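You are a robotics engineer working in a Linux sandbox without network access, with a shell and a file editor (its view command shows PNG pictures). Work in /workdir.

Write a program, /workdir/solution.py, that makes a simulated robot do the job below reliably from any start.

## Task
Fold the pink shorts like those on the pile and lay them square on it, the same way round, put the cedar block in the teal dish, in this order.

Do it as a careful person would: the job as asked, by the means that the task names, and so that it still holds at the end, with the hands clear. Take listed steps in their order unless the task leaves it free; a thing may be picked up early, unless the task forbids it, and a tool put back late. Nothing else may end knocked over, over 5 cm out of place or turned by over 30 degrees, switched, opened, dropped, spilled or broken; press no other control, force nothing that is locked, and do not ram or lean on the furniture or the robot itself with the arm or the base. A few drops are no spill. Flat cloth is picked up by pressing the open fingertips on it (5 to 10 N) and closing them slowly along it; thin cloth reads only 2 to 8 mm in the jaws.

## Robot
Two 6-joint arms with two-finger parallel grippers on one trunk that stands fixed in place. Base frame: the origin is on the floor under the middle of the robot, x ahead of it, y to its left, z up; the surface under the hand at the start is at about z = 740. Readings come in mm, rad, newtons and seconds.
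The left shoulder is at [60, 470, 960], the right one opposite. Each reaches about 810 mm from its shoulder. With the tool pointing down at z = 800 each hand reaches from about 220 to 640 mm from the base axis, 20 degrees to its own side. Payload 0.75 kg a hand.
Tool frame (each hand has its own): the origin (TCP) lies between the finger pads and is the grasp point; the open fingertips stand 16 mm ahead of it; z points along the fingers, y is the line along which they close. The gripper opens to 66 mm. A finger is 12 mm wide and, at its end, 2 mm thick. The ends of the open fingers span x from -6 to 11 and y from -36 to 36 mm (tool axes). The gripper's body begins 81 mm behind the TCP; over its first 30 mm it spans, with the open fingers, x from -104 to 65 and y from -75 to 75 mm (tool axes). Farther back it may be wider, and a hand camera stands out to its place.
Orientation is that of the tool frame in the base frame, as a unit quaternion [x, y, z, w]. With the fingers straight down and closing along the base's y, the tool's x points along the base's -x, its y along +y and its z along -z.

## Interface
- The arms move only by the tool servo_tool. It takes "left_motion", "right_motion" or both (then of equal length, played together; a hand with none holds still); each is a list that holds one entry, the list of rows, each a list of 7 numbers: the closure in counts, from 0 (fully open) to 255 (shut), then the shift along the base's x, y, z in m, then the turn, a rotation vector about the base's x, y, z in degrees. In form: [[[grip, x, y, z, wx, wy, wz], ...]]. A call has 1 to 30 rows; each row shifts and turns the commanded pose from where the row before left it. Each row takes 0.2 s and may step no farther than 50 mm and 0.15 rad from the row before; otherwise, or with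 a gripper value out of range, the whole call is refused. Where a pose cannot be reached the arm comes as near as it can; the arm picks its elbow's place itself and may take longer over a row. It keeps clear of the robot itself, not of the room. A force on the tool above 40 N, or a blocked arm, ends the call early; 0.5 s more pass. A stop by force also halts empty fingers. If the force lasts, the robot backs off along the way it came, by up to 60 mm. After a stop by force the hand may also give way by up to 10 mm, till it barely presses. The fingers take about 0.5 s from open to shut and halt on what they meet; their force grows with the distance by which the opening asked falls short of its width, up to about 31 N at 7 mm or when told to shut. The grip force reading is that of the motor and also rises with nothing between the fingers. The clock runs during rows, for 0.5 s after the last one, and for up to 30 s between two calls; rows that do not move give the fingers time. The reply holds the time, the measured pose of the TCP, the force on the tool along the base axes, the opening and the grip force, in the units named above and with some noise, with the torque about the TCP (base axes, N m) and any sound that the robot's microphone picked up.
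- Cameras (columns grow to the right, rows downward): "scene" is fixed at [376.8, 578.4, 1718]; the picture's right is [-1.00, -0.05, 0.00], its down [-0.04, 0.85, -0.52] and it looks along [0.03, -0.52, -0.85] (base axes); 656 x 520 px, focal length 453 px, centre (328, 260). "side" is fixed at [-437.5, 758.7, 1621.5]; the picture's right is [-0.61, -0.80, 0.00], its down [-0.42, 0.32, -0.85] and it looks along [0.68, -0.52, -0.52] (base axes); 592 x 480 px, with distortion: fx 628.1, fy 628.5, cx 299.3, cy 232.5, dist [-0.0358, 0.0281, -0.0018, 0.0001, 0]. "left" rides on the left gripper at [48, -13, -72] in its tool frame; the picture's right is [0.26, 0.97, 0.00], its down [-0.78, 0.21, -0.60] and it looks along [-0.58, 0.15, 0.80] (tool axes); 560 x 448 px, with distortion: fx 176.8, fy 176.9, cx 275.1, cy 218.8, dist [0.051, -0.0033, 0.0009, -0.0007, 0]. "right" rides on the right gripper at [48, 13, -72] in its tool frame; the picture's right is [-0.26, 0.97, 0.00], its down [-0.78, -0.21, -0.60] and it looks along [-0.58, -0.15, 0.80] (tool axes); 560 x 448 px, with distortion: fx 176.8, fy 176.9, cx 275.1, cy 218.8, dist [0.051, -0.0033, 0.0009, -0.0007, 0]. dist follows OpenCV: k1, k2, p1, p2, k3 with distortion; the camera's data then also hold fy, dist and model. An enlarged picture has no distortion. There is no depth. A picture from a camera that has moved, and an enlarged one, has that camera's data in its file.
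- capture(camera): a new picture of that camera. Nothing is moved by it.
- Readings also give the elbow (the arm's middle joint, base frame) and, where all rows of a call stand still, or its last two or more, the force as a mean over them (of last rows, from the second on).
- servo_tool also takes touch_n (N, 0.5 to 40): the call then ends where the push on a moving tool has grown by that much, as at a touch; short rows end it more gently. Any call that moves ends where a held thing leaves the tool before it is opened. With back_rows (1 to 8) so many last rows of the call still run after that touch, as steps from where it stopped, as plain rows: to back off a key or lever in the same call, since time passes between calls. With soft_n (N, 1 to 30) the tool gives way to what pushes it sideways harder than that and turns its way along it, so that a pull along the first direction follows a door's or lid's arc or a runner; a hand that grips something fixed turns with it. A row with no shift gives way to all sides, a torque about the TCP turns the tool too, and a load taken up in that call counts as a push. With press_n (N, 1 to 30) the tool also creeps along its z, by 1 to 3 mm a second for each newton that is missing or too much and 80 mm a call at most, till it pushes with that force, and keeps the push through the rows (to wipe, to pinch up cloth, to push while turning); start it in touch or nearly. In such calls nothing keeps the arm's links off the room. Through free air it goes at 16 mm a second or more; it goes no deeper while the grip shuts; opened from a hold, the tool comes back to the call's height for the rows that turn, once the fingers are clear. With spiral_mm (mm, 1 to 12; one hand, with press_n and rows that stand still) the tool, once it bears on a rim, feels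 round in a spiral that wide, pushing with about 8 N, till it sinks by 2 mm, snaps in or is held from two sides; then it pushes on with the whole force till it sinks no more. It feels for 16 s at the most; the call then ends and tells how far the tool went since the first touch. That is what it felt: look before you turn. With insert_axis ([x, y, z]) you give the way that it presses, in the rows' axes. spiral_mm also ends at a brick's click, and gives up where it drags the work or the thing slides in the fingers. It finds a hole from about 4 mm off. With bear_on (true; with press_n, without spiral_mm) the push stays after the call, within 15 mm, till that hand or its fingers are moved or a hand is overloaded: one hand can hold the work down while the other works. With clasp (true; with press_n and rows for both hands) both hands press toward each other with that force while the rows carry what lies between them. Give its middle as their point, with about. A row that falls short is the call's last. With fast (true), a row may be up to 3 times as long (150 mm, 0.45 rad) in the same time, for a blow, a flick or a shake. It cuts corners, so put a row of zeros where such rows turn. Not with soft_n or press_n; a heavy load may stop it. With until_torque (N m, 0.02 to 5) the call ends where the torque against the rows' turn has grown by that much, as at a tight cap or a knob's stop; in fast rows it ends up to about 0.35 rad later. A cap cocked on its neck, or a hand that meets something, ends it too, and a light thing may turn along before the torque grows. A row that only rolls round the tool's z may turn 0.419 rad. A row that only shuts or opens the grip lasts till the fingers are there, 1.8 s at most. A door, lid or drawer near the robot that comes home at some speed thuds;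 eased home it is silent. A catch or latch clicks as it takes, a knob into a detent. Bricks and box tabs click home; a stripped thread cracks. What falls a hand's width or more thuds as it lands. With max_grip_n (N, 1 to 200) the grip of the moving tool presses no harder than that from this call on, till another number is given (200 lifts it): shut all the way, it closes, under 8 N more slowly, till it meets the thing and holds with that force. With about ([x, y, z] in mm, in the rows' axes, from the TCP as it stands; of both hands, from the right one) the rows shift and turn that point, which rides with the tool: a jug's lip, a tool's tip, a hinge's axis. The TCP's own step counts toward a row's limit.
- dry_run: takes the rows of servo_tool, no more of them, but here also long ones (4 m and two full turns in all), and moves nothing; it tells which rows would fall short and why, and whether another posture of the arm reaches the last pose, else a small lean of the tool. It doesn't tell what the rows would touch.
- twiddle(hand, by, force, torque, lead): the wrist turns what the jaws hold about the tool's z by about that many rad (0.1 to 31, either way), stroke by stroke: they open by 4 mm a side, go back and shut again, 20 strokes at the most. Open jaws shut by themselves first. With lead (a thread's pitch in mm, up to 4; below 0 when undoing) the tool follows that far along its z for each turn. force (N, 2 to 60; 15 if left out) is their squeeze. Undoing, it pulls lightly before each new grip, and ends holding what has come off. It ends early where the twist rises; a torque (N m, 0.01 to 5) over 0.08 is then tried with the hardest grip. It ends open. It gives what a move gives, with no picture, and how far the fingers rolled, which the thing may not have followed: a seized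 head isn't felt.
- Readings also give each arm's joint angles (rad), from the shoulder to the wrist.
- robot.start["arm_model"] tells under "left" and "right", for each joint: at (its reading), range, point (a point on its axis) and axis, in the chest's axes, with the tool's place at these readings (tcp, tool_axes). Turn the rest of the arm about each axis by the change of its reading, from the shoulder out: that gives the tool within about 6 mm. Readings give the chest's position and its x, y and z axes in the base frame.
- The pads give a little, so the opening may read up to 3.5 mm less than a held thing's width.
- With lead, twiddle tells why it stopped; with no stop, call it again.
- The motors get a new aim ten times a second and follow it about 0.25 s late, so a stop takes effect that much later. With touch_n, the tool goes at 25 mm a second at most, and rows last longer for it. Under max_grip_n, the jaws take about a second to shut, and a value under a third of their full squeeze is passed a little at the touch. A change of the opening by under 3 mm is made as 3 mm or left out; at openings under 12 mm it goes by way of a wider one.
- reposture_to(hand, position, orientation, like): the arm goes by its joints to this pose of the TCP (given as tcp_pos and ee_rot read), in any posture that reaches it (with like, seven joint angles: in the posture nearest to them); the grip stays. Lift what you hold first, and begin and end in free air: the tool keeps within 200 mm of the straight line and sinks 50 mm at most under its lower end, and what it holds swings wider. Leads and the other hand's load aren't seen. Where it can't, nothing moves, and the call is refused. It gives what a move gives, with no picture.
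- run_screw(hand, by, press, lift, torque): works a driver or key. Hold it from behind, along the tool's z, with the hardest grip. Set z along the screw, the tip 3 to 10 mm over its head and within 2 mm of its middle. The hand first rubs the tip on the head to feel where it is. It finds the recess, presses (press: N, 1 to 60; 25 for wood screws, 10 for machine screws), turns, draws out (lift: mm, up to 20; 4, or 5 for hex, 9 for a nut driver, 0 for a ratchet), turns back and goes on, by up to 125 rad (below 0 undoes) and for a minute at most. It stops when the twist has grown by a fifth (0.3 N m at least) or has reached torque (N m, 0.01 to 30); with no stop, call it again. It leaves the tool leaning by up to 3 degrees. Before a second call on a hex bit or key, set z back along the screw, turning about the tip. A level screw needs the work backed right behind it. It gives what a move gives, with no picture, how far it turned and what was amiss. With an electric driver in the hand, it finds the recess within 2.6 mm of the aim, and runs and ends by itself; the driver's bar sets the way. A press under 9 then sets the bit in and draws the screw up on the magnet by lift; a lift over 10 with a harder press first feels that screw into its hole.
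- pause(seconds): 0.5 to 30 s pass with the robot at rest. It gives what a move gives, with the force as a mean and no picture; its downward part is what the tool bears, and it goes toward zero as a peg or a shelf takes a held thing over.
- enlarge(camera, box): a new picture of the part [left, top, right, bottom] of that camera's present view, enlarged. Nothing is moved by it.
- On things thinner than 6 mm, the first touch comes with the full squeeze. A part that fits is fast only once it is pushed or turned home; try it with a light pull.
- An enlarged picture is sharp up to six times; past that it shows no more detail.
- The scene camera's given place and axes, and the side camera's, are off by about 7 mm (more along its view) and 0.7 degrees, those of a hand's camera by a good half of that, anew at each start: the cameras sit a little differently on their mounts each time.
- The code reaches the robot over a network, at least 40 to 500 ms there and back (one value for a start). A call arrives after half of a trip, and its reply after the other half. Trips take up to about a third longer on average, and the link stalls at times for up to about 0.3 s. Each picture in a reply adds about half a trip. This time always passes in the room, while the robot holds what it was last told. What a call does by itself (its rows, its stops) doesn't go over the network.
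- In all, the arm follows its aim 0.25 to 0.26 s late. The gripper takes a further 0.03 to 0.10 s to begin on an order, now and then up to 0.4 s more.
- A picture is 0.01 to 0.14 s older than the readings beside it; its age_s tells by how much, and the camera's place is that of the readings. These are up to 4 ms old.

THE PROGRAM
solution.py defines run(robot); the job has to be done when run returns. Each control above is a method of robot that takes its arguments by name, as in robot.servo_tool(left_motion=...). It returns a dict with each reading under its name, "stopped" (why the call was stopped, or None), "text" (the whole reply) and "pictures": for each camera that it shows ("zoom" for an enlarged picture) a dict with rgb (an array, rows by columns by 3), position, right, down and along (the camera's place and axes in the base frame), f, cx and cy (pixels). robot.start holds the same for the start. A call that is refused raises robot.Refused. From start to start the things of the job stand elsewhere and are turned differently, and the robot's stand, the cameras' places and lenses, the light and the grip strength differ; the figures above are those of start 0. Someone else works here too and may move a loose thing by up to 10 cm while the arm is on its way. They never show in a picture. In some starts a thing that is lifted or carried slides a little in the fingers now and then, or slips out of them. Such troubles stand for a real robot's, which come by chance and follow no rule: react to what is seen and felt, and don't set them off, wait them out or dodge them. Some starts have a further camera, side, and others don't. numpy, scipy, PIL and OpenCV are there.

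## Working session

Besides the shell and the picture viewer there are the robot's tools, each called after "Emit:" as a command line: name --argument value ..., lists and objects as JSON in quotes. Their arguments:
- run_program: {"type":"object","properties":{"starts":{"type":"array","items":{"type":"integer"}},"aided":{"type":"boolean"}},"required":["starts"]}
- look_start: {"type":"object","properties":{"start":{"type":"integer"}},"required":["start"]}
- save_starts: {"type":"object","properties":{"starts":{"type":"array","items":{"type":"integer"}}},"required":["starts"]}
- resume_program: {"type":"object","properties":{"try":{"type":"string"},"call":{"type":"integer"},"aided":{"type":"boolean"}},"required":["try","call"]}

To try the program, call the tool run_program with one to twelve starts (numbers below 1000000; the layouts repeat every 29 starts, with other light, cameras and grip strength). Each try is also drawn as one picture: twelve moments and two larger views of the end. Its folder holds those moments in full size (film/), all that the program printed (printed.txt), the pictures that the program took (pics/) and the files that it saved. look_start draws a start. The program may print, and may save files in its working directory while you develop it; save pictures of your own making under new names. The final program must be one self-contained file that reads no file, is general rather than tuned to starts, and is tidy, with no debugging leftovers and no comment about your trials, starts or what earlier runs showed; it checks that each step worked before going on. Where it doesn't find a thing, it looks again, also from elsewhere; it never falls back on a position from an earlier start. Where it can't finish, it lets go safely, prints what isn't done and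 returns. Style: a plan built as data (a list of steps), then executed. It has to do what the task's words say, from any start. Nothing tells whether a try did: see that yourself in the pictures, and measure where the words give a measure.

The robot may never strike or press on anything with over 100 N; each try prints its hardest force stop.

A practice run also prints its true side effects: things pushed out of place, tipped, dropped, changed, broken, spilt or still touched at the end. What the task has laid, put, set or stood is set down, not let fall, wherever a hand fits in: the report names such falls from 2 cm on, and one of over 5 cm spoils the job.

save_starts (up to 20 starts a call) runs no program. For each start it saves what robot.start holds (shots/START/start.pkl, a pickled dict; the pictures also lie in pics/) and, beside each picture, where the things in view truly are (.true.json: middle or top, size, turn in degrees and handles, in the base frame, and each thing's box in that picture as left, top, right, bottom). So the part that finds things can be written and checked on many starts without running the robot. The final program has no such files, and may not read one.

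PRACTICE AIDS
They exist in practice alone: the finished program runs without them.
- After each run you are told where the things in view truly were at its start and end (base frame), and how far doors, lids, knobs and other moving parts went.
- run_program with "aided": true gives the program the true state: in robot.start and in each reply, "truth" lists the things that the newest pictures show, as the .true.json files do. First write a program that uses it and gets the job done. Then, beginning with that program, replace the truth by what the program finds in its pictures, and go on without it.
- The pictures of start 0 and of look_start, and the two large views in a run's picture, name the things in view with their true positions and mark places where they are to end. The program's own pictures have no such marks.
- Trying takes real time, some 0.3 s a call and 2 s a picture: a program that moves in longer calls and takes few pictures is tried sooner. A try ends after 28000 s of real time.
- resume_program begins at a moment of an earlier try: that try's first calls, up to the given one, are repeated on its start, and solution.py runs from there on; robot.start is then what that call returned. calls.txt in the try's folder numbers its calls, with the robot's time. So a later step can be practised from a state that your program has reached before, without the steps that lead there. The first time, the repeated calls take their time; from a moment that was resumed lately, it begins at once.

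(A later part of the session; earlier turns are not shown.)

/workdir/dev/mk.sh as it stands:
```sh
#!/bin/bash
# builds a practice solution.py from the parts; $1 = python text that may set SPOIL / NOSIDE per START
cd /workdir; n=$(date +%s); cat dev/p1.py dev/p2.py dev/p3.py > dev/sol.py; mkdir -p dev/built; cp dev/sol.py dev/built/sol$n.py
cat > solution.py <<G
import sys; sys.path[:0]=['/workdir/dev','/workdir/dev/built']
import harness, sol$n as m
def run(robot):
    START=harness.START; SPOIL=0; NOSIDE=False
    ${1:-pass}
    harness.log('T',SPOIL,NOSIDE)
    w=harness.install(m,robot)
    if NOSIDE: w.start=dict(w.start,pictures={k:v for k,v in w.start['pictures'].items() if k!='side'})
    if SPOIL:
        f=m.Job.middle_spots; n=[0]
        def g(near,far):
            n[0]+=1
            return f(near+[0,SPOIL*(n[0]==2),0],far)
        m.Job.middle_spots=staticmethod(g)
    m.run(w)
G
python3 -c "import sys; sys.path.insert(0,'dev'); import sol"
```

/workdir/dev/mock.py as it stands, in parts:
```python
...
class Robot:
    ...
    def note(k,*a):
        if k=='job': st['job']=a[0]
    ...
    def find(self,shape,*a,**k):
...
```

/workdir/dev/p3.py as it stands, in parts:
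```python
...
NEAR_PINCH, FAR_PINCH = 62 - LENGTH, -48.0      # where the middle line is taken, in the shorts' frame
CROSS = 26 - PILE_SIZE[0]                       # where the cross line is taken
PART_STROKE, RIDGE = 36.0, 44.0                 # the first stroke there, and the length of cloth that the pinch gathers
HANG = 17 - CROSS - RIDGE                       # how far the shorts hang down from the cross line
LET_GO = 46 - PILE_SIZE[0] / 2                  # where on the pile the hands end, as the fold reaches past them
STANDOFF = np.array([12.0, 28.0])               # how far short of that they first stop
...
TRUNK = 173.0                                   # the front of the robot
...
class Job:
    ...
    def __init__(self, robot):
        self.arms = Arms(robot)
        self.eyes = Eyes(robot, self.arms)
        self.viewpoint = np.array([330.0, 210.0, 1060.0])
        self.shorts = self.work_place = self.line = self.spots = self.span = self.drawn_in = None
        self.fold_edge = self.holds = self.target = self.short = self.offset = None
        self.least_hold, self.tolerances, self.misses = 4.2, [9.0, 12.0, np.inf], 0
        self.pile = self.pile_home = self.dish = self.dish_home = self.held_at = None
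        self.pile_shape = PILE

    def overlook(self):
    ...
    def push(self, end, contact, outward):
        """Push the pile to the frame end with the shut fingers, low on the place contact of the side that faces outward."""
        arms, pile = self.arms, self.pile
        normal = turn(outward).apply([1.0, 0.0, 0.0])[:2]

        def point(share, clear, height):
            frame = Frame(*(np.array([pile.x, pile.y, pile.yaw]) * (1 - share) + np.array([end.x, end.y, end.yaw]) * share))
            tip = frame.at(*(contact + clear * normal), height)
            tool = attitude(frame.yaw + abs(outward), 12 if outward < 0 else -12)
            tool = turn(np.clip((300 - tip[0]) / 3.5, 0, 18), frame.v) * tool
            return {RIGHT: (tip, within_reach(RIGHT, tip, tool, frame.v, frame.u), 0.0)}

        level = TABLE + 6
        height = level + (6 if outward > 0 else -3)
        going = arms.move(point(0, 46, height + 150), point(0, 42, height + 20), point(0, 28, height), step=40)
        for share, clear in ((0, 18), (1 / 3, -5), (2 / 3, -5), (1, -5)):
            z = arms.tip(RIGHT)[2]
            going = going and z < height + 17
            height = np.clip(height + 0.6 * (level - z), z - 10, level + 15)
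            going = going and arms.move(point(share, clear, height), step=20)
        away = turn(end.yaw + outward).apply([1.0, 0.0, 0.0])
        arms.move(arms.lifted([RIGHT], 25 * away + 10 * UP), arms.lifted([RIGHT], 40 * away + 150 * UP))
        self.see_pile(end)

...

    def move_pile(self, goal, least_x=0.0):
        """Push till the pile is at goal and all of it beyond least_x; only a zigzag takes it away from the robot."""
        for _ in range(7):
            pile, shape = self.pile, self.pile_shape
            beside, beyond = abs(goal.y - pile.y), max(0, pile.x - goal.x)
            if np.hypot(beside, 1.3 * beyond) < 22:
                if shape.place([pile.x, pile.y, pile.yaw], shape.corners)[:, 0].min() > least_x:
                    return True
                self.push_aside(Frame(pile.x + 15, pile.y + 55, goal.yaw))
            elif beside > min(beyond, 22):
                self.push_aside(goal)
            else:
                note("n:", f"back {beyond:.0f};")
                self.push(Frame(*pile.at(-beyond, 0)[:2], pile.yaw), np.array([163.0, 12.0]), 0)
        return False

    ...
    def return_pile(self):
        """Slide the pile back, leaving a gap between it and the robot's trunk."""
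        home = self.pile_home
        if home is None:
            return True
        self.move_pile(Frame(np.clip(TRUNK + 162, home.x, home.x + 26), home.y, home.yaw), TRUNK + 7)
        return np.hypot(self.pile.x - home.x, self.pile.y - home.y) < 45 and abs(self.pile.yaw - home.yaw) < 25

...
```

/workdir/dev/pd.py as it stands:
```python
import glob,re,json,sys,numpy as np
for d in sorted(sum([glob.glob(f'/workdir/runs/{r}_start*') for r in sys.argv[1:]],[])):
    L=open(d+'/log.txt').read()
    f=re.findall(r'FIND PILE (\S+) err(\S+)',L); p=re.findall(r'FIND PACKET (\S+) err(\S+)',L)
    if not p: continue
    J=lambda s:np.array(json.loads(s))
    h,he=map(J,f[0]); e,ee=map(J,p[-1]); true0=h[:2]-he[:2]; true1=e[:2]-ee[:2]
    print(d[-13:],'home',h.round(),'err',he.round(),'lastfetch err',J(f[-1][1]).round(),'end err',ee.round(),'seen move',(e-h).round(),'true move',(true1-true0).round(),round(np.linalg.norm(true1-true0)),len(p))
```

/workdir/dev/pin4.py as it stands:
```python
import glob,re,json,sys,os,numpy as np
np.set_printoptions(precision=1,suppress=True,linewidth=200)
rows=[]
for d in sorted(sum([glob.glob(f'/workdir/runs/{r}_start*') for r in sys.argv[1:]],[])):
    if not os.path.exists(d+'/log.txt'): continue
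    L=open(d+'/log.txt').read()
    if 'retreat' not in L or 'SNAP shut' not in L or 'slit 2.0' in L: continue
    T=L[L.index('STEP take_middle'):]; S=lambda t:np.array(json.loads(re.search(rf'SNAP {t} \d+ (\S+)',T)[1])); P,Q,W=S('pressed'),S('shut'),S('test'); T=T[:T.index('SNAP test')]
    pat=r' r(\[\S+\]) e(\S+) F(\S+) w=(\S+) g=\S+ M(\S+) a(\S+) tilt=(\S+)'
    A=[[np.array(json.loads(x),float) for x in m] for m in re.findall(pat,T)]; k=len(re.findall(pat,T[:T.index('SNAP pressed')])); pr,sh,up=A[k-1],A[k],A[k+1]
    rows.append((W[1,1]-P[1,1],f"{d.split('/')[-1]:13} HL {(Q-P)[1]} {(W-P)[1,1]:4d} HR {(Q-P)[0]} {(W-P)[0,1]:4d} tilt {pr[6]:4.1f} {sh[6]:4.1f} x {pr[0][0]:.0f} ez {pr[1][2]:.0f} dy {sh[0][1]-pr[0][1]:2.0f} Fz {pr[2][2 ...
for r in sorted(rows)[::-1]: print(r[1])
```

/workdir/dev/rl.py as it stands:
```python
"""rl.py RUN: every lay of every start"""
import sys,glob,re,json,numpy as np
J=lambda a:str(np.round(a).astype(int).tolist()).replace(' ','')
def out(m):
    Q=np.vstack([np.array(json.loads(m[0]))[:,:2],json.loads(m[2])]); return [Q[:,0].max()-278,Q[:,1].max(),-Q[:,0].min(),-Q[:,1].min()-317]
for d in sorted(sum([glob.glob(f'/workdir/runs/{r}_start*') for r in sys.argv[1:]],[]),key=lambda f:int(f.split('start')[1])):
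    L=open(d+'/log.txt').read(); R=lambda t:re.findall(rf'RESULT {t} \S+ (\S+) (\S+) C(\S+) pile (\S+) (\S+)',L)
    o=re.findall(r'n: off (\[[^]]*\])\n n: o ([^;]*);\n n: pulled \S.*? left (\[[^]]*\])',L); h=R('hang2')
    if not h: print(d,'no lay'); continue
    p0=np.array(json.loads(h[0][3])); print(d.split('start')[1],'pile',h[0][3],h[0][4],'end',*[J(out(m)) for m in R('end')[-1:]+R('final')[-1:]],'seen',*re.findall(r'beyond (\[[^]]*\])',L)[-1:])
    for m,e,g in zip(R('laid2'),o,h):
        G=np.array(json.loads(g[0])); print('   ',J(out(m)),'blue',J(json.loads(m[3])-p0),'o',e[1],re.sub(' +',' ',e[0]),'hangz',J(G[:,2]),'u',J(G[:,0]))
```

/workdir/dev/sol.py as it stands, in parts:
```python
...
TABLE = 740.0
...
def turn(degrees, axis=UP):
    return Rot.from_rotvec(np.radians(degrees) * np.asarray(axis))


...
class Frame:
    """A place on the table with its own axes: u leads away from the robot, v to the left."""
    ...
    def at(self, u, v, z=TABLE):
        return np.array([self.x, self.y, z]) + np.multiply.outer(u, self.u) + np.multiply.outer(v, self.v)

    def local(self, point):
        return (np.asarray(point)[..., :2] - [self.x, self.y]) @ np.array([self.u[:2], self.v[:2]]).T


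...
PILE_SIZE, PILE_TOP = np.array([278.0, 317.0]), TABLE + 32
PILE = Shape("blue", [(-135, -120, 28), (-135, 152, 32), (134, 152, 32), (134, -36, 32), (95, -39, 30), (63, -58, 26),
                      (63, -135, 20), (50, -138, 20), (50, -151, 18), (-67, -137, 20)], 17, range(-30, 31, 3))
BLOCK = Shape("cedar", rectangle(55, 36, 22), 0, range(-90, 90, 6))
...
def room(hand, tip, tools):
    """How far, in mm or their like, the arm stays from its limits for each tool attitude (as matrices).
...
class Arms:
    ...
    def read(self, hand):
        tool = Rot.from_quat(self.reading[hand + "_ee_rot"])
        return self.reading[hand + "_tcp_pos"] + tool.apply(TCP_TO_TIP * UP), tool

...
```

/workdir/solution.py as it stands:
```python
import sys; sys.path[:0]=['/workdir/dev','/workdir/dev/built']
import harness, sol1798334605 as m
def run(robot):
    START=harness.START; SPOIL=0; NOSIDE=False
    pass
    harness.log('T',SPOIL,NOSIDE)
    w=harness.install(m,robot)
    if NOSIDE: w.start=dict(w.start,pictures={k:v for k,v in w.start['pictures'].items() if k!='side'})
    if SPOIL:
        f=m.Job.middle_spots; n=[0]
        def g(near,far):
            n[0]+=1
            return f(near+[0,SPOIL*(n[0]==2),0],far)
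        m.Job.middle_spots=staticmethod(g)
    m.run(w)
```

```bash
cd /workdir/dev && python3 - <<'P'
s=open('p3.py').read()
def rep(a,b):
    global s
    assert s.count(a)==1,a
    s=s.replace(a,b)
rep('''    def move_pile(self, goal, least_x=0.0):
''','''    def push_back(self, distance):
        """One push toward the robot, as near the middle of the pile's far side as the block leaves room."""
        pile, places = self.pile, np.arange(-25.0, 111.0)
        block = self.eyes.find(BLOCK, self.eyes.pictures)
        if block is not None and pile.local(block)[0] < 250:
            places = places[np.abs(places - pile.local(block)[1]) > 52]
        note("n:", f"back {distance:.0f} at {places[np.abs(places - 12).argmin()]};")
        self.push(Frame(*pile.at(-distance, 0)[:2], pile.yaw), np.array([163.0, places[np.abs(places - 12).argmin()]]), 0)

    def move_pile(self, goal, least_x=0.0, most_beyond=17.0):
''')
rep("if np.hypot(beside, 1.3 * beyond) < 22:","if np.hypot(beside / 22, beyond / most_beyond) < 1:")
rep('''                note("n:", f"back {beyond:.0f};")
                self.push(Frame(*pile.at(-beyond, 0)[:2], pile.yaw), np.array([163.0, 12.0]), 0)
''','''                self.push_back(beyond)
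''')
rep('''        self.move_pile(Frame(np.clip(TRUNK + 162, home.x, home.x + 26), home.y, home.yaw), TRUNK + 7)
''','''        gap = np.clip(TRUNK + 162 - home.x, 0, 26)
        self.move_pile(Frame(home.x + gap, home.y - 7, home.yaw), TRUNK + 7, min(17, 38 - gap))
''')
rep('''        level = TABLE + 6
        height''','''        level = self.push_level
        height''')
rep('''        away = turn(end.yaw + outward)''','''        if arms.reading["stopped"]:         # keep the fingertips farther from the table from now on
            self.push_level = min(level + 2, TABLE + 10)
        away = turn(end.yaw + outward)''')
rep("        self.pile_shape = PILE\n","        self.pile_shape, self.push_level = PILE, TABLE + 6\n")
rep("CROSS = 26 - PILE_SIZE[0] ","CROSS = 22 - PILE_SIZE[0] ")
rep("LET_GO = 46 - PILE_SIZE[0] / 2 ","LET_GO = 42 - PILE_SIZE[0] / 2 ")
open('p3.py','w').write(s)
P
cd .. && bash dev/mk.sh "NOSIDE=START%3==0" && cd dev && python3 mock.py 1 5 8 20 2>&1 | tail -12; cat mock.py | head -60
```

```text
start 1 time 246
start 5 time 192
start 8 time 219
start 20 time 218
import sys; sys.path.insert(0,'/workdir/dev')
import numpy as np, geo, sol as m
from scipy.spatial.transform import Rotation as R
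import os,inspect
src=inspect.getsource(m.room); src=src[:src.index('    return np.min')].replace('def room','def joints')+'    return np.round([np.linalg.norm(wrist),drop,bend,twist,roll],2).tolist()'
ns=dict(vars(m)); exec(src,ns); joints=ns['joints']
class Robot:
    class Refused(Exception): pass
    def __init__(s,i): s.start=geo.start(i); s.r={k:v for k,v in s.start.items()}; s.t=0
    def capture(s,camera): return s.start
    def servo_tool(s,**kw):
        r=dict(s.r); fr=sys._getframe(1)
        while fr.f_code.co_name in('move','grip','press','pinch'): fr=fr.f_back
        for h in m.HANDS:
            if h+'_motion' in kw:
                p=np.array(r[h+'_tcp_pos']); Q=R.from_quat(r[h+'_ee_rot']); worst=(99,)
                rows=kw[h+'_motion'][0]; assert 1<=len(rows)<=30
                for row in rows:
                    assert np.linalg.norm(row[1:4])<=.05 and np.linalg.norm(row[4:])<=np.degrees(.15),(row,fr.f_lineno)
                    p=p+np.array(row[1:4])*1000; Q=R.from_rotvec(row[4:],degrees=True)*Q
                    g=m.room(h,p+Q.apply([0,0,16]),Q.as_matrix()); jb=joints(h,p+Q.apply([0,0,16]),Q.as_matrix())[2]; g=min(g,(jb-float(os.environ.get('B',0)))*200)
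                    if os.environ.get('J')==fr.f_code.co_name+h: print('   ',p.round(),Q.apply([0,0,1]).round(2),joints(h,p+Q.apply([0,0,16]),Q.as_matrix()))
                    if g<worst[0]: worst=(g,p.round().tolist(),Q.apply([0,0,1]).round(2).tolist())
                if worst[0]<0: print('  reach',fr.f_code.co_name,fr.f_lineno,h,round(worst[0]),*worst[1:])
                if V: print(round(worst[0]),fr.f_code.co_name,fr.f_lineno,h,len(rows),p.round(),'z',Q.apply([0,0,1]).round(2),'y',Q.apply([0,1,0]).round(2))
                r[h+'_tcp_pos']=p.tolist(); r[h+'_ee_rot']=Q.as_quat().tolist(); r[h+'_grip_width']=max(66*(1-row[0]/255),getattr(s,'held',5))
        s.t+=len(rows)*.2+.8; s.r=r; return r
V=len(sys.argv)>1 and sys.argv[1]=='v'
for i in map(int,sys.argv[1+V:]):
    T=geo.fulltruth(i); S=T['pink shorts']['neck']; b=T.get('folded blue shorts') or T.get('folded yellow shorts') or dict(centre=[380,S[1]-490],yaw=-90); st={'pile':np.array([*b['centre'][:2],b['yaw']+90])}
    def note(k,*a):
        if k=='job': st['job']=a[0]
    d=T.get('cedar block') or dict(centre=[700,-450],yaw=0); st['block']=np.array([*d['centre'][:2],d['yaw']])
    def find(self,shape,*a,**k):
        j=st['job']
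        if shape is m.SHORTS: return np.array([*j.work_place.at(418,0)[:2],6.])
        if shape is m.JOINED: return np.array([*j.work_place.at(425,0)[:2],5,42,0,0,0.])
        if shape is m.HALVED: return np.array([668,215,0,0,0,0,0.])
        if shape in (): pass
        if shape is j.pile_shape or shape is m.PILE: return st['pile'] if j.pile is None else np.array([j.pile.x,j.pile.y,j.pile.yaw])
        if shape is m.BLOCK: return st['block'].copy()
        d=T['teal dish']; p=np.array([*(d.get('centre') or d['top'])[:2],d['yaw']],float); f=sys._getframe(2)
        if f.f_code.co_name=='slide_dish' and sys._getframe(1).f_code.co_name=='look_for': st['dy']=f.f_locals['y']
        p[1]=st.get('dy',p[1]); return p
    if 'sb' not in globals(): sb,tb=m.Job.set_block,m.Job.take_block
    def set_block(self,hand,spot,tool): sb(self,hand,spot,tool); st['block']=np.array([*spot[:2],m.heading(-tool.apply([1,0,0]))])
    def take_block(self,*a): r.held=36; return tb(self,*a)
    m.Job.set_block,m.Job.take_block=set_block,take_block
    if 'sh' not in globals(): sh=m.Job.see_pile
    def see_pile(self,near):
        if self.pile is not None: self.pile=near
        sh(self,near)
    m.Job.see_pile=see_pile
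    m.note=note; m.Job.follow_pile=lambda j:0; m.Job.see_offset=lambda j:np.array([j.way_left(j.pile).mean(),*(eval(os.environ.get('O','18,.05')) if len(j.tolerances)==3 else (0,0))]); m.Eyes.find=find; m.Eyes.calibrate=lambda s,x:np.array([S[0],S[1],0.]); m.Eyes.look=lambda s,h:[type('P',(),{'error':0})()]*2; m.Eyes.correct_hands=lambda s,p:0; m.find_slit=lambda *a:0; cnt=[0]
    def pe(p,f,u,v,z):
        if v[0]==70: return 150.
        if abs(v[0])>abs(v[-1]): return 27*np.sign(v[0])
        return v[50]
    m.pink_extent=pe
    import os; m.T.update(eval(os.environ.get('T','{}'))) if hasattr(m,'T') else 0
```

Emit:
run_program --starts '[273,274,275,276,277,278,279,280,281,282,283,291]' --aided true

```text
start 273: the program ran to its end; ended at 317 s after 200 calls; force stops 0; side effects: none; picture: runs/043_start273/film.png
truly, at the start (base frame, mm): pink shorts middle [426.0, -10.0, 743.0], its own corners (two of the hem, then the upper outer ends) [[188.0, -327.0, 746.0], [188.0, 307.0, 746.0], [668.0, 189.0, 746.0], [667.0, -205.0, 750.0]], the middle of its top edge [668.0, -10.0, 743.0], 100% lying open; cedar block middle [605.0, -389.0, 751.0], turned 91.0 degrees; teal dish top [604.0, 335.0, 744.0], turned -96.0 degrees; teal dish middle [604.0, 335.0, 751.0], turned -96.0 degrees
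truly, at the end (base frame, mm): pink shorts middle [399.0, -486.0, 781.0], its own corners (two of the hem, then the upper outer ends) [[428.0, -619.0, 774.0], [452.0, -666.0, 768.0], [552.0, -550.0, 774.0], [547.0, -526.0, 799.0]], the middle of its top edge [550.0, -353.0, 776.0], 32% lying open; cedar block middle [605.0, 332.0, 755.0], turned -16.0 degrees; teal dish top [604.0, 335.0, 744.0], turned -96.0 degrees; folded blue shorts middle [408.0, -503.0, 764.0], turned -92.0 degrees; folded yellow shorts middle [416.0, -503.0, 748.0], turned -95.0 degrees; teal dish middle [604.0, 335.0, 751.0], turned -96.0 degrees

start 274: the program ran to its end; ended at 315 s after 208 calls; force stops 0; side effects: none; picture: runs/043_start274/film.png
truly, at the start (base frame, mm): pink shorts middle [426.0, 40.0, 743.0], its own corners (two of the hem, then the upper outer ends) [[188.0, -277.0, 746.0], [188.0, 357.0, 746.0], [668.0, 239.0, 746.0], [667.0, -155.0, 750.0]], the middle of its top edge [668.0, 40.0, 743.0], 100% lying open; cedar block middle [713.0, -258.0, 751.0], turned -162.0 degrees; teal dish top [604.0, 438.0, 744.0], turned -128.0 degrees; folded blue shorts middle [313.0, -469.0, 764.0], turned -90.0 degrees; folded yellow shorts middle [319.0, -475.0, 748.0], turned -93.0 degrees; teal dish middle [604.0, 438.0, 751.0], turned -128.0 degrees
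truly, at the end (base frame, mm): pink shorts middle [323.0, -450.0, 782.0], its own corners (two of the hem, then the upper outer ends) [[351.0, -572.0, 773.0], [383.0, -633.0, 781.0], [471.0, -507.0, 771.0], [474.0, -489.0, 794.0]], the middle of its top edge [475.0, -313.0, 775.0], 31% lying open; cedar block middle [603.0, 439.0, 755.0], turned -4.0 degrees; teal dish top [604.0, 438.0, 744.0], turned -128.0 degrees; folded blue shorts middle [334.0, -469.0, 764.0], turned -91.0 degrees; folded yellow shorts middle [343.0, -468.0, 748.0], turned -94.0 degrees; teal dish middle [604.0, 438.0, 751.0], turned -128.0 degrees

start 275: the program ran to its end; ended at 232 s after 198 calls; force stops 0; side effects: none; picture: runs/043_start275/film.png
truly, at the start (base frame, mm): pink shorts middle [426.0, -10.0, 743.0], its own corners (two of the hem, then the upper outer ends) [[188.0, -327.0, 746.0], [188.0, 307.0, 746.0], [668.0, 189.0, 746.0], [667.0, -205.0, 750.0]], the middle of its top edge [668.0, -10.0, 743.0], 100% lying open; cedar block middle [637.0, -381.0, 751.0], turned -99.0 degrees; teal dish top [447.0, 380.0, 744.0], turned -87.0 degrees; teal dish middle [447.0, 380.0, 751.0], turned -87.0 degrees; folded blue shorts middle [399.0, -510.0, 764.0], turned -84.0 degrees; folded yellow shorts middle [405.0, -515.0, 748.0], turned -87.0 degrees
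truly, at the end (base frame, mm): pink shorts middle [398.0, -498.0, 781.0], its own corners (two of the hem, then the upper outer ends) [[472.0, -662.0, 773.0], [484.0, -660.0, 791.0], [550.0, -538.0, 769.0], [532.0, -545.0, 795.0]], the middle of its top edge [525.0, -355.0, 794.0], 30% lying open; cedar block middle [447.0, 379.0, 755.0], turned -14.0 degrees; teal dish top [447.0, 380.0, 744.0], turned -87.0 degrees; folded blue shorts middle [406.0, -513.0, 764.0], turned -84.0 degrees; folded yellow shorts middle [415.0, -511.0, 748.0], turned -87.0 degrees; teal dish middle [447.0, 380.0, 751.0], turned -87.0 degrees

start 276: the program ran to its end; ended at 274 s after 229 calls; force stops 0; side effects: none; picture: runs/043_start276/film.png
truly, at the start (base frame, mm): pink shorts middle [476.0, -60.0, 743.0], its own corners (two of the hem, then the upper outer ends) [[238.0, -377.0, 746.0], [238.0, 257.0, 746.0], [718.0, 139.0, 746.0], [717.0, -255.0, 750.0]], the middle of its top edge [718.0, -60.0, 743.0], 100% lying open; cedar block middle [716.0, -347.0, 751.0], turned -123.0 degrees; teal dish top [614.0, 294.0, 744.0], turned -87.0 degrees; folded blue shorts middle [398.0, -549.0, 764.0], turned -85.0 degrees; folded yellow shorts middle [404.0, -554.0, 748.0], turned -88.0 degrees; teal dish middle [614.0, 294.0, 751.0], turned -87.0 degrees
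truly, at the end (base frame, mm): pink shorts middle [375.0, -539.0, 781.0], its own corners (two of the hem, then the upper outer ends) [[454.0, -691.0, 773.0], [450.0, -716.0, 780.0], [533.0, -544.0, 771.0], [522.0, -578.0, 787.0]], the middle of its top edge [499.0, -383.0, 793.0], 32% lying open; cedar block middle [626.0, 304.0, 755.0], turned -16.0 degrees; teal dish top [621.0, 304.0, 744.0], turned -89.0 degrees; folded blue shorts middle [390.0, -555.0, 764.0], turned -82.0 degrees; folded yellow shorts middle [399.0, -554.0, 748.0], turned -85.0 degrees; teal dish middle [621.0, 304.0, 751.0], turned -89.0 degrees

start 277: the program ran to its end; ended at 265 s after 230 calls; force stops 1, the hardest at 40 N; side effects: none; picture: runs/043_start277/film.png
truly, at the start (base frame, mm): pink shorts middle [426.0, 40.0, 743.0], its own corners (two of the hem, then the upper outer ends) [[188.0, -277.0, 746.0], [188.0, 357.0, 746.0], [668.0, 239.0, 746.0], [667.0, -155.0, 750.0]], the middle of its top edge [668.0, 40.0, 743.0], 100% lying open; cedar block middle [719.0, -362.0, 751.0], turned -97.0 degrees; teal dish top [621.0, 379.0, 744.0], turned -125.0 degrees; folded blue shorts middle [386.0, -445.0, 764.0], turned -92.0 degrees; folded yellow shorts middle [392.0, -451.0, 748.0], turned -95.0 degrees; teal dish middle [621.0, 379.0, 751.0], turned -125.0 degrees
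truly, at the end (base frame, mm): pink shorts middle [387.0, -432.0, 781.0], its own corners (two of the hem, then the upper outer ends) [[441.0, -595.0, 773.0], [458.0, -609.0, 776.0], [523.0, -506.0, 771.0], [515.0, -488.0, 805.0]], the middle of its top edge [535.0, -308.0, 779.0], 31% lying open; cedar block middle [624.0, 375.0, 755.0], turned -10.0 degrees; teal dish top [621.0, 379.0, 744.0], turned -125.0 degrees; folded blue shorts middle [390.0, -453.0, 764.0], turned -91.0 degrees; folded yellow shorts middle [400.0, -452.0, 748.0], turned -93.0 degrees; teal dish middle [621.0, 379.0, 751.0], turned -125.0 degrees

start 278: the program ran to its end; ended at 275 s after 245 calls; force stops 0; side effects: none; picture: runs/043_start278/film.png
truly, at the start (base frame, mm): pink shorts middle [476.0, -60.0, 743.0], its own corners (two of the hem, then the upper outer ends) [[238.0, -377.0, 746.0], [238.0, 257.0, 746.0], [718.0, 139.0, 746.0], [717.0, -255.0, 750.0]], the middle of its top edge [718.0, -60.0, 743.0], 100% lying open; cedar block middle [753.0, -406.0, 751.0], turned -19.0 degrees; teal dish top [595.0, 275.0, 744.0], turned -90.0 degrees; folded blue shorts middle [401.0, -538.0, 764.0], turned -88.0 degrees; folded yellow shorts middle [408.0, -543.0, 748.0], turned -91.0 degrees; teal dish middle [595.0, 275.0, 751.0], turned -90.0 degrees
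truly, at the end (base frame, mm): pink shorts middle [385.0, -522.0, 782.0], its own corners (two of the hem, then the upper outer ends) [[434.0, -666.0, 773.0], [445.0, -699.0, 770.0], [544.0, -568.0, 773.0], [524.0, -562.0, 804.0]], the middle of its top edge [527.0, -377.0, 790.0], 32% lying open; cedar block middle [607.0, 286.0, 755.0], turned 161.0 degrees; teal dish top [605.0, 287.0, 744.0], turned -89.0 degrees; folded blue shorts middle [399.0, -532.0, 764.0], turned -88.0 degrees; folded yellow shorts middle [410.0, -523.0, 748.0], turned -91.0 degrees; teal dish middle [605.0, 287.0, 751.0], turned -89.0 degrees

start 279: the program ran to its end; ended at 268 s after 204 calls; force stops 0; side effects: none; picture: runs/043_start279/film.png
truly, at the start (base frame, mm): pink shorts middle [426.0, -10.0, 743.0], its own corners (two of the hem, then the upper outer ends) [[188.0, -327.0, 746.0], [188.0, 307.0, 746.0], [668.0, 189.0, 746.0], [667.0, -205.0, 750.0]], the middle of its top edge [668.0, -10.0, 743.0], 100% lying open; cedar block middle [638.0, -454.0, 751.0], turned -39.0 degrees; teal dish top [405.0, 386.0, 744.0], turned -125.0 degrees; teal dish middle [405.0, 386.0, 751.0], turned -125.0 degrees
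truly, at the end (base frame, mm): pink shorts middle [368.0, -490.0, 781.0], its own corners (two of the hem, then the upper outer ends) [[412.0, -655.0, 773.0], [438.0, -666.0, 779.0], [507.0, -558.0, 774.0], [517.0, -539.0, 791.0]], the middle of its top edge [522.0, -362.0, 774.0], 31% lying open; cedar block middle [407.0, 381.0, 755.0], turned 165.0 degrees; teal dish top [405.0, 386.0, 744.0], turned -125.0 degrees; folded blue shorts middle [385.0, -511.0, 764.0], turned -93.0 degrees; teal dish middle [405.0, 386.0, 751.0], turned -125.0 degrees; folded yellow shorts middle [393.0, -511.0, 748.0], turned -96.0 degrees

start 280: the program ran to its end; ended at 255 s after 212 calls; force stops 0; side effects: none; picture: runs/043_start280/film.png
truly, at the start (base frame, mm): pink shorts middle [476.0, -60.0, 743.0], its own corners (two of the hem, then the upper outer ends) [[238.0, -377.0, 746.0], [238.0, 257.0, 746.0], [718.0, 139.0, 746.0], [717.0, -255.0, 750.0]], the middle of its top edge [718.0, -60.0, 743.0], 100% lying open; cedar block middle [721.0, -427.0, 751.0], turned -169.0 degrees; teal dish top [585.0, 321.0, 744.0], turned -84.0 degrees; folded blue shorts middle [391.0, -545.0, 764.0], turned -83.0 degrees; folded yellow shorts middle [398.0, -550.0, 748.0], turned -86.0 degrees; teal dish middle [585.0, 321.0, 751.0], turned -84.0 degrees
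truly, at the end (base frame, mm): pink shorts middle [386.0, -526.0, 783.0], its own corners (two of the hem, then the upper outer ends) [[439.0, -712.0, 769.0], [466.0, -698.0, 782.0], [523.0, -579.0, 774.0], [533.0, -568.0, 793.0]], the middle of its top edge [524.0, -383.0, 778.0], 31% lying open; cedar block middle [590.0, 338.0, 755.0], turned -14.0 degrees; teal dish top [587.0, 337.0, 744.0], turned -84.0 degrees; folded blue shorts middle [397.0, -549.0, 764.0], turned -86.0 degrees; folded yellow shorts middle [405.0, -548.0, 748.0], turned -89.0 degrees; teal dish middle [587.0, 337.0, 751.0], turned -84.0 degrees

start 281: the program ran to its end; ended at 311 s after 275 calls; force stops 0; side effects: none; picture: runs/043_start281/film.png
truly, at the start (base frame, mm): pink shorts middle [426.0, 40.0, 743.0], its own corners (two of the hem, then the upper outer ends) [[188.0, -277.0, 746.0], [188.0, 357.0, 746.0], [668.0, 239.0, 746.0], [667.0, -155.0, 750.0]], the middle of its top edge [668.0, 40.0, 743.0], 100% lying open; cedar block middle [567.0, -467.0, 751.0], turned -115.0 degrees; teal dish top [473.0, 408.0, 744.0], turned -109.0 degrees; folded blue shorts middle [316.0, -457.0, 764.0], turned -90.0 degrees; folded yellow shorts middle [322.0, -463.0, 748.0], turned -92.0 degrees; teal dish middle [473.0, 408.0, 751.0], turned -109.0 degrees
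truly, at the end (base frame, mm): pink shorts middle [329.0, -436.0, 782.0], its own corners (two of the hem, then the upper outer ends) [[427.0, -576.0, 765.0], [433.0, -599.0, 755.0], [457.0, -498.0, 773.0], [462.0, -473.0, 802.0]], the middle of its top edge [454.0, -300.0, 776.0], 30% lying open; cedar block middle [472.0, 400.0, 755.0], turned -9.0 degrees; teal dish top [473.0, 408.0, 744.0], turned -109.0 degrees; folded blue shorts middle [333.0, -463.0, 764.0], turned -87.0 degrees; folded yellow shorts middle [341.0, -460.0, 748.0], turned -89.0 degrees; teal dish middle [473.0, 408.0, 751.0], turned -109.0 degrees

start 282: the program ran to its end; ended at 248 s after 181 calls; force stops 0; side effects: none; picture: runs/043_start282/film.png
truly, at the start (base frame, mm): pink shorts middle [426.0, 40.0, 743.0], its own corners (two of the hem, then the upper outer ends) [[188.0, -277.0, 746.0], [188.0, 357.0, 746.0], [668.0, 239.0, 746.0], [667.0, -155.0, 750.0]], the middle of its top edge [668.0, 40.0, 743.0], 100% lying open; cedar block middle [719.0, -252.0, 751.0], turned -98.0 degrees; teal dish top [638.0, 364.0, 744.0], turned -117.0 degrees; folded blue shorts middle [342.0, -457.0, 764.0], turned -80.0 degrees; folded yellow shorts middle [349.0, -462.0, 748.0], turned -83.0 degrees
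truly, at the end (base frame, mm): pink shorts middle [325.0, -444.0, 782.0], its own corners (two of the hem, then the upper outer ends) [[414.0, -595.0, 775.0], [412.0, -596.0, 792.0], [478.0, -466.0, 771.0], [477.0, -482.0, 798.0]], the middle of its top edge [454.0, -289.0, 789.0], 30% lying open; cedar block middle [637.0, 364.0, 755.0], turned -10.0 degrees; teal dish top [638.0, 364.0, 744.0], turned -117.0 degrees; folded blue shorts middle [339.0, -458.0, 764.0], turned -81.0 degrees; folded yellow shorts middle [348.0, -455.0, 748.0], turned -84.0 degrees; teal dish middle [638.0, 364.0, 751.0], turned -117.0 degrees

start 283: the program ran to its end; ended at 214 s after 178 calls; force stops 0; side effects: none; picture: runs/043_start283/film.png
truly, at the start (base frame, mm): pink shorts middle [426.0, 90.0, 743.0], its own corners (two of the hem, then the upper outer ends) [[188.0, -227.0, 746.0], [188.0, 407.0, 746.0], [668.0, 289.0, 746.0], [667.0, -105.0, 750.0]], the middle of its top edge [668.0, 90.0, 743.0], 100% lying open; cedar block middle [702.0, -274.0, 751.0], turned 142.0 degrees; teal dish top [619.0, 453.0, 744.0], turned -123.0 degrees; folded blue shorts middle [356.0, -413.0, 764.0], turned -91.0 degrees; teal dish middle [619.0, 453.0, 751.0], turned -123.0 degrees; folded yellow shorts middle [362.0, -418.0, 748.0], turned -93.0 degrees
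truly, at the end (base frame, mm): pink shorts middle [364.0, -397.0, 782.0], its own corners (two of the hem, then the upper outer ends) [[417.0, -576.0, 773.0], [447.0, -562.0, 778.0], [484.0, -458.0, 773.0], [495.0, -469.0, 794.0]], the middle of its top edge [514.0, -275.0, 782.0], 31% lying open; cedar block middle [623.0, 457.0, 755.0], turned -2.0 degrees; teal dish top [619.0, 453.0, 744.0], turned -123.0 degrees; folded blue shorts middle [366.0, -420.0, 764.0], turned -91.0 degrees; folded yellow shorts middle [375.0, -419.0, 748.0], turned -93.0 degrees; teal dish middle [619.0, 453.0, 751.0], turned -123.0 degrees

start 291: the program ran to its end; ended at 291 s after 206 calls; force stops 0; side effects: none; picture: runs/043_start291/film.png
truly, at the start (base frame, mm): pink shorts middle [426.0, -10.0, 743.0], its own corners (two of the hem, then the upper outer ends) [[188.0, -327.0, 746.0], [188.0, 307.0, 746.0], [668.0, 189.0, 746.0], [667.0, -205.0, 750.0]], the middle of its top edge [668.0, -10.0, 743.0], 100% lying open; cedar block middle [546.0, -484.0, 751.0], turned 44.0 degrees; teal dish top [602.0, 303.0, 744.0], turned -94.0 degrees; folded blue shorts middle [329.0, -504.0, 764.0], turned -86.0 degrees; folded yellow shorts middle [336.0, -509.0, 748.0], turned -88.0 degrees
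truly, at the end (base frame, mm): pink shorts middle [327.0, -497.0, 782.0], its own corners (two of the hem, then the upper outer ends) [[373.0, -636.0, 773.0], [419.0, -657.0, 782.0], [471.0, -552.0, 773.0], [479.0, -533.0, 795.0]], the middle of its top edge [463.0, -355.0, 778.0], 30% lying open; cedar block middle [611.0, 315.0, 755.0], turned 165.0 degrees; teal dish top [611.0, 316.0, 744.0], turned -93.0 degrees; folded blue shorts middle [343.0, -511.0, 764.0], turned -84.0 degrees; folded yellow shorts middle [351.0, -509.0, 748.0], turned -87.0 degrees; teal dish middle [611.0, 316.0, 751.0], turned -93.0 degrees
```

```bash
cd /workdir && python3 dev/rl.py 043; python3 dev/pd.py 043 | cut -c1-200; grep -h '!!' runs/043*/log.txt | grep -v let_go | cut -c1-230; grep -h "retreat\|PRINT" runs/043*/log.txt | tr '\n' ' '; python3 dev/pin4.py 043; python3 dev/mv.py pack 4 400 043 end
```

```text
273 pile [400,-195] 9.0 end [6,5,2,-1] [7,3,2,3] seen [ 6.  2.  4. -3.]
    [3,-4,-23,1] blue [-2,-1] o -1 -7 1.6 [ -7 -11 -4 -17 -5 3 -7 1] hangz [82,67,5,29,8] u [265,283,303,369,342]
    [6,3,-15,-3] blue [-3,-1] o 0 -3 -0.2 [ -2 -12 -4 -11 -3 2 -3 3] hangz [77,58,-4,18,7] u [263,262,293,340,319]
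274 pile [370,-214] 8.0 end [1,6,-15,4] [1,6,-14,5] seen [ 4.  7.  2. -0.]
    [0,6,-31,4] blue [-1,0] o 1 -1 -0.2 [-3 -7 -4 -6 1 0 -1 -1] hangz [82,73,16,29,20] u [260,276,297,360,323]
275 pile [387,-194] 10.0 end [1,-9,1,2] [2,-10,-1,2] seen [-1.  0.  2. -0.]
    [0,-10,-32,1] blue [-2,0] o -0 -7 -1.3 [ -7 -6 -4 -10 -12 7 0 -1] hangz [70,67,3,35,21] u [255,289,310,356,377]
276 pile [395,-211] 8.0 end [6,7,1,9] [4,7,3,9] seen [ 1. 11. 10.  4.]
    [4,-15,-13,27] blue [-1,0] o -2 -25 -1.1 [ -6 -15 -4 -26 -16 49 -2 2] hangz [60,65,-12,26,21] u [264,279,292,365,366]
    [5,8,-19,7] blue [-2,0] o -1 -3 0.1 [ -3 -15 -4 -6 7 11 -2 2] hangz [57,67,-14,24,22] u [267,279,298,350,328]
277 pile [399,-206] 10.0 end [5,-1,-2,-4] [3,-2,-4,-4] seen [ 2.  5.  3. -6.]
    [2,-15,-21,2] blue [-1,0] o 1 -8 -0.8 [ -3 -7 -4 -16 -15 4 1 -2] hangz [66,49,-2,30,15] u [244,268,316,349,362]
    [4,-9,-25,-4] blue [-2,-1] o 1 -3 -0.9 [ -1 -5 -4 -9 -11 -3 0 -6] hangz [62,47,-5,28,16] u [251,269,307,341,351]
278 pile [401,-204] 7.0 end [6,-5,-1,6] [5,-8,0,10] seen [ 2.  9. 13.  6.]
    [3,-23,-18,6] blue [-2,0] o -1 -10 -2.1 [-10 -7 -4 -17 -17 9 1 0] hangz [75,66,-4,31,16] u [273,285,324,361,380]
    [7,-8,-17,5] blue [-4,0] o 1 -8 0.7 [ -8 -10 -4 -11 -8 14 0 3] hangz [69,60,-7,28,14] u [272,280,313,345,333]
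279 pile [394,-217] 8.0 end [-7,4,-3,-6] [-6,5,-4,-6] seen [-6.  9.  8. -7.]
    [-9,15,-22,-15] blue [-1,0] o -3 8 2.1 [ -2 -7 -4 1 12 -15 -13 -11] hangz [80,63,19,28,21] u [266,289,287,346,325]
    [-7,4,-18,-7] blue [-1,0] o -1 2 0.1 [ 2 -7 -4 -6 3 -7 -7 -6] hangz [75,55,10,23,27] u [264,286,295,333,325]
280 pile [386,-204] 10.0 end [3,5,-3,5] [-1,3,-3,7] seen [-4. 10.  5.  1.]
    [3,5,-29,6] blue [-2,0] o -0 -1 -0.4 [-9 -2 -4 2 -1 6 -2 -2] hangz [85,73,20,27,11] u [274,309,311,353,335]
281 pile [376,-184] 6.0 end [-8,3,-18,-16] [-10,5,-19,-17] seen [ -4.  13. -11. -17.]
    [-8,2,-38,-17] blue [0,0] o 1 8 0.0 [ -5 -3 -4 1 6 -18 0 -5] hangz [36,31,14,38,32] u [252,247,315,361,355]
282 pile [399,-211] 8.0 end [0,-4,0,0] [1,-4,-1,0] seen [ 4.  8.  6. -3.]
    [0,-8,-21,0] blue [-2,0] o 1 -5 -1.5 [-3 -5 -4 -4 -6 10 0 0] hangz [61,74,8,30,12] u [262,290,296,375,331]
283 pile [372,-237] 9.0 end [5,14,-2,-7] [6,13,-1,-3] seen [ 0. 12. -0. -6.]
    [4,10,-30,-7] blue [-2,-1] o 0 -5 -1.2 [ 0 -3 -4 -8 -12 0 -8] hangz [82,62,37,39,20] u [292,318,279,341,349]
291 pile [389,-198] 10.0 end [-6,-9,-6,-8] [-3,-8,-6,-5] seen [ -3.  -5.   8. -10.]
    [-6,-10,-27,-8] blue [0,0] o -1 -1 -0.6 [ -7 -4 -4 -14 -13 -14 -2 -4] hangz [72,57,19,23,11] u [241,262,293,350,338]
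/043_start273 home [ 401. -505.   -3.] err [-3.  0.  0.] lastfetch err [-7. -0.  1.] end err [-1.  1.  1.] seen move [6. 3. 1.] true move [4. 2.] 4 2
/043_start274 home [ 315. -469.    0.] err [ 2. -0.  0.] lastfetch err [ 1. -1. -0.] end err [ 4.  0. -1.] seen move [24.  1. -2.] true move [21.  0.] 21 3
/043_start275 home [ 400. -513.    6.] err [ 1. -3. -0.] lastfetch err [ 1. -4. -1.] end err [ 5. -5. -0.] seen move [11. -5.  0.] true move [ 7. -3.] 8 2
/043_start276 home [ 396. -547.    4.] err [-2.  2. -1.] lastfetch err [-4.  4. -0.] end err [ 1. -2. -1.] seen move [ -6. -10.   3.] true move [-8. -6.] 10 3
/043_start277 home [ 384. -451.   -3.] err [-2. -6. -1.] lastfetch err [-2. -5. -1.] end err [ 0. -5. -0.] seen move [ 6. -7.  2.] true move [ 4. -8.] 9 2
/043_start278 home [ 395. -538.    1.] err [-6. -0. -1.] lastfetch err [-7. -0. -0.] end err [-2. -3. -1.] seen move [ 2.  3. -0.] true move [-2.  6.] 6 2
/043_start279 home [ 370. -511.   -2.] err [-4.  4. -0.] lastfetch err [-3. -1. -0.] end err [-1.  2. -0.] seen move [14.  2. -1.] true move [12.  4.] 13 2
/043_start280 home [ 390. -545.    6.] err [-1.  0. -1.] lastfetch err [-0.  1. -0.] end err [-0. -2. -2.] seen move [ 7. -7. -4.] true move [ 6. -4.] 7 2
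/043_start281 home [ 314. -462.    0.] err [-2. -6.  0.] lastfetch err [ 1. -7.  0.] end err [ 1. -6.  1.] seen move [19. -7.  4.] true move [17. -6.] 18 3
/043_start282 home [ 336. -451.   10.] err [-6.  6. -0.] lastfetch err [-5.  2. -0.] end err [ 2.  9. -1.] seen move [ 4.  2. -2.] true move [-3. -1.] 3 3
/043_start283 home [ 361. -416.   -1.] err [ 5. -3.  0.] lastfetch err [ 4.  0. -0.] end err [ 8. -3. -0.] seen move [13. -6. -1.] true move [10. -7.] 12 1
/043_start291 home [ 327. -502.    4.] err [-2.  2.  0.] lastfetch err [-3.  4. -0.] end err [-1.  2. -1.] seen move [15. -7.  1.] true move [14. -7.] 16 3
81 pinch:502 t=130.3 l[408,174,773] e[-3,1,-6] F[3,-1,0] w=35.7 g=0.1 M[-0.04,0.16,-0.23] a[-0.4,1.9,-0.6] tilt=-1.8 r[386,29,755] e[-4,-7,-18] F[-3,-3,0] w=35.8 g=0.1 M[0.13,0.02,-0.03] a[-1.2,2.3,-0.0] tilt=2.0 !! stopped in row
180 take_block:1121 t=208.6 r[724,-367,747] e[-5,4,-4] F[-1,0,0] w=60.5 g=0.0 M[0.08,0.02,-0.02] a[0.9,1.7,0.6] tilt=1.9 !! stopped in row 1 (right hand): the force on the tool passed its limit at 40 N (t
101 pinch:501 t=124.6 l[418,165,751] e[2,-1,12] F[-2,1,2] w=34.3 g=1.4 M[0.1,-0.09,0.06] a[-1.3,0.8,-0.4] tilt=-0.5 r[382,33,745] e[-1,2,12] F[0,-2,3] w=35.7 g=0.9 M[0.07,-0.21,0.02] a[0.6,-1.2,0.1] tilt=-1.1 !! stopped in row 1 (
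40 take_middle:727 t=39.6 l[622,78,748] e[-7,-5,-35] F[14,-15,-6] w=5.8 g=16.3 M[-0.19,-0.15,-0.15] a[0.4,0.8,-1.6] tilt=0.4 r[261,36,779] e[-13,-7,-115] F[9,22,-6] w=4.1 g=25.9 M[-0.17,-0.05,0.01] a[-6.4,-0.9,0.5] tilt=1.2 !! rig
46 spread_legs:742 t=41.3 l[622,79,748] e[0,1,14] F[9,-8,0] w=5.8 g=15.8 M[0.08,0.19,0.21] a[0.3,0.2,-0.4] tilt=0.1 !! left hand out of reach, approached as far as the arm can: row 1 (row 1: the arm would meet the other arm; short
47 spread_legs:742 t=42.1 l[622,79,748] e[0,0,14] F[11,-12,0] w=5.8 g=16.5 M[0.1,0.17,0.2] a[0.3,0.1,-0.5] tilt=0.2 !! left hand out of reach, approached as far as the arm can: row 1 (row 1: the arm would meet the other arm; short
92 take_middle:727 t=94.0 l[608,91,761] e[-5,2,-22] F[14,-15,-8] w=4.7 g=25.4 M[-0.1,-0.19,-0.17] a[0.9,1.2,-0.5] tilt=0.9 r[256,25,828] e[-4,-8,-66] F[1,3,-8] w=5.8 g=18.6 M[0.17,-0.25,0.0] a[-1.7,-0.0,0.0] tilt=4.2 !! right hand
 n: retreat [72 62];  n: retreat [72 80];  n: retreat [60 72];  n: retreat [69 67];  n: retreat [89 74];  n: retreat [68 69];  n: retreat [71 78];  n: retreat [60 50];  n: retreat [118  11];  n: retreat [66 35];  n: retreat [62 63];  n: retreat [77 69];  n: retreat [67 55]; 043_start281  HL [12 -5 12]  -23 HR [-6 27 11]   26 tilt  0.2  1.0 x 255 ez 13 dy  3 Fz 18 Mx -0.33 w 4.1 4.1
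043_start282  HL [ 14 -13  12]  -98 HR [ 0 26 13]   90 tilt -0.3  0.1 x 255 ez 15 dy  2 Fz 16 Mx -0.16 w 4.2 4.1
043_start276  HL [ 10 -11  13] -106 HR [-13  35  14]  109 tilt -0.8  0.0 x 301 ez 13 dy  3 Fz 16 Mx  0.09 w 4.1 4.1
043_start283  HL [12 -3 11] -108 HR [-3 28  8]   96 tilt  1.9  2.8 x 253 ez 13 dy  3 Fz 16 Mx -0.79 w 3.4 3.4
043_start275  HL [ 13 -14  14] -109 HR [-4 32 14]  107 tilt -0.7  0.1 x 263 ez 12 dy  3 Fz 16 Mx  0.05 w 4.2 3.8
043_start274  HL [11 -8 12] -110 HR [-3 34 13]  106 tilt  0.1  0.8 x 257 ez 13 dy  3 Fz 19 Mx -0.32 w 4.1 4.0
043_start273  HL [  9 -12  10] -110 HR [-1 20  4]   79 tilt  0.9  1.7 x 257 ez 15 dy  3 Fz 20 Mx -0.82 w 3.6 3.5
043_start278  HL [  9 -13  13] -113 HR [-7 28  8]   97 tilt -1.0 -0.4 x 297 ez 12 dy  4 Fz 17 Mx -0.25 w 6.3 4.2
043_start277  HL [ 14 -19  13] -114 HR [-4 32 10]  114 tilt  0.5  1.0 x 249 ez 11 dy  4 Fz 17 Mx -0.54 w 4.8 3.6
043_start280  HL [ 9 -9 11] -117 HR [ 4 13 11]   71 tilt -0.6 -0.1 x 298 ez 15 dy  3 Fz 18 Mx  0.13 w 3.5 3.5
043_start291  HL [ 12 -14  12] -122 HR [ 1 19 10]   79 tilt  0.7  1.7 x 267 ez 15 dy  3 Fz 19 Mx -0.76 w 3.5 3.5
043_start279  HL [12 -9 13] -123 HR [-8 35  9]  100 tilt  0.5  1.5 x 251 ez 13 dy  5 Fz 18 Mx -0.30 w 3.9 3.9
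```

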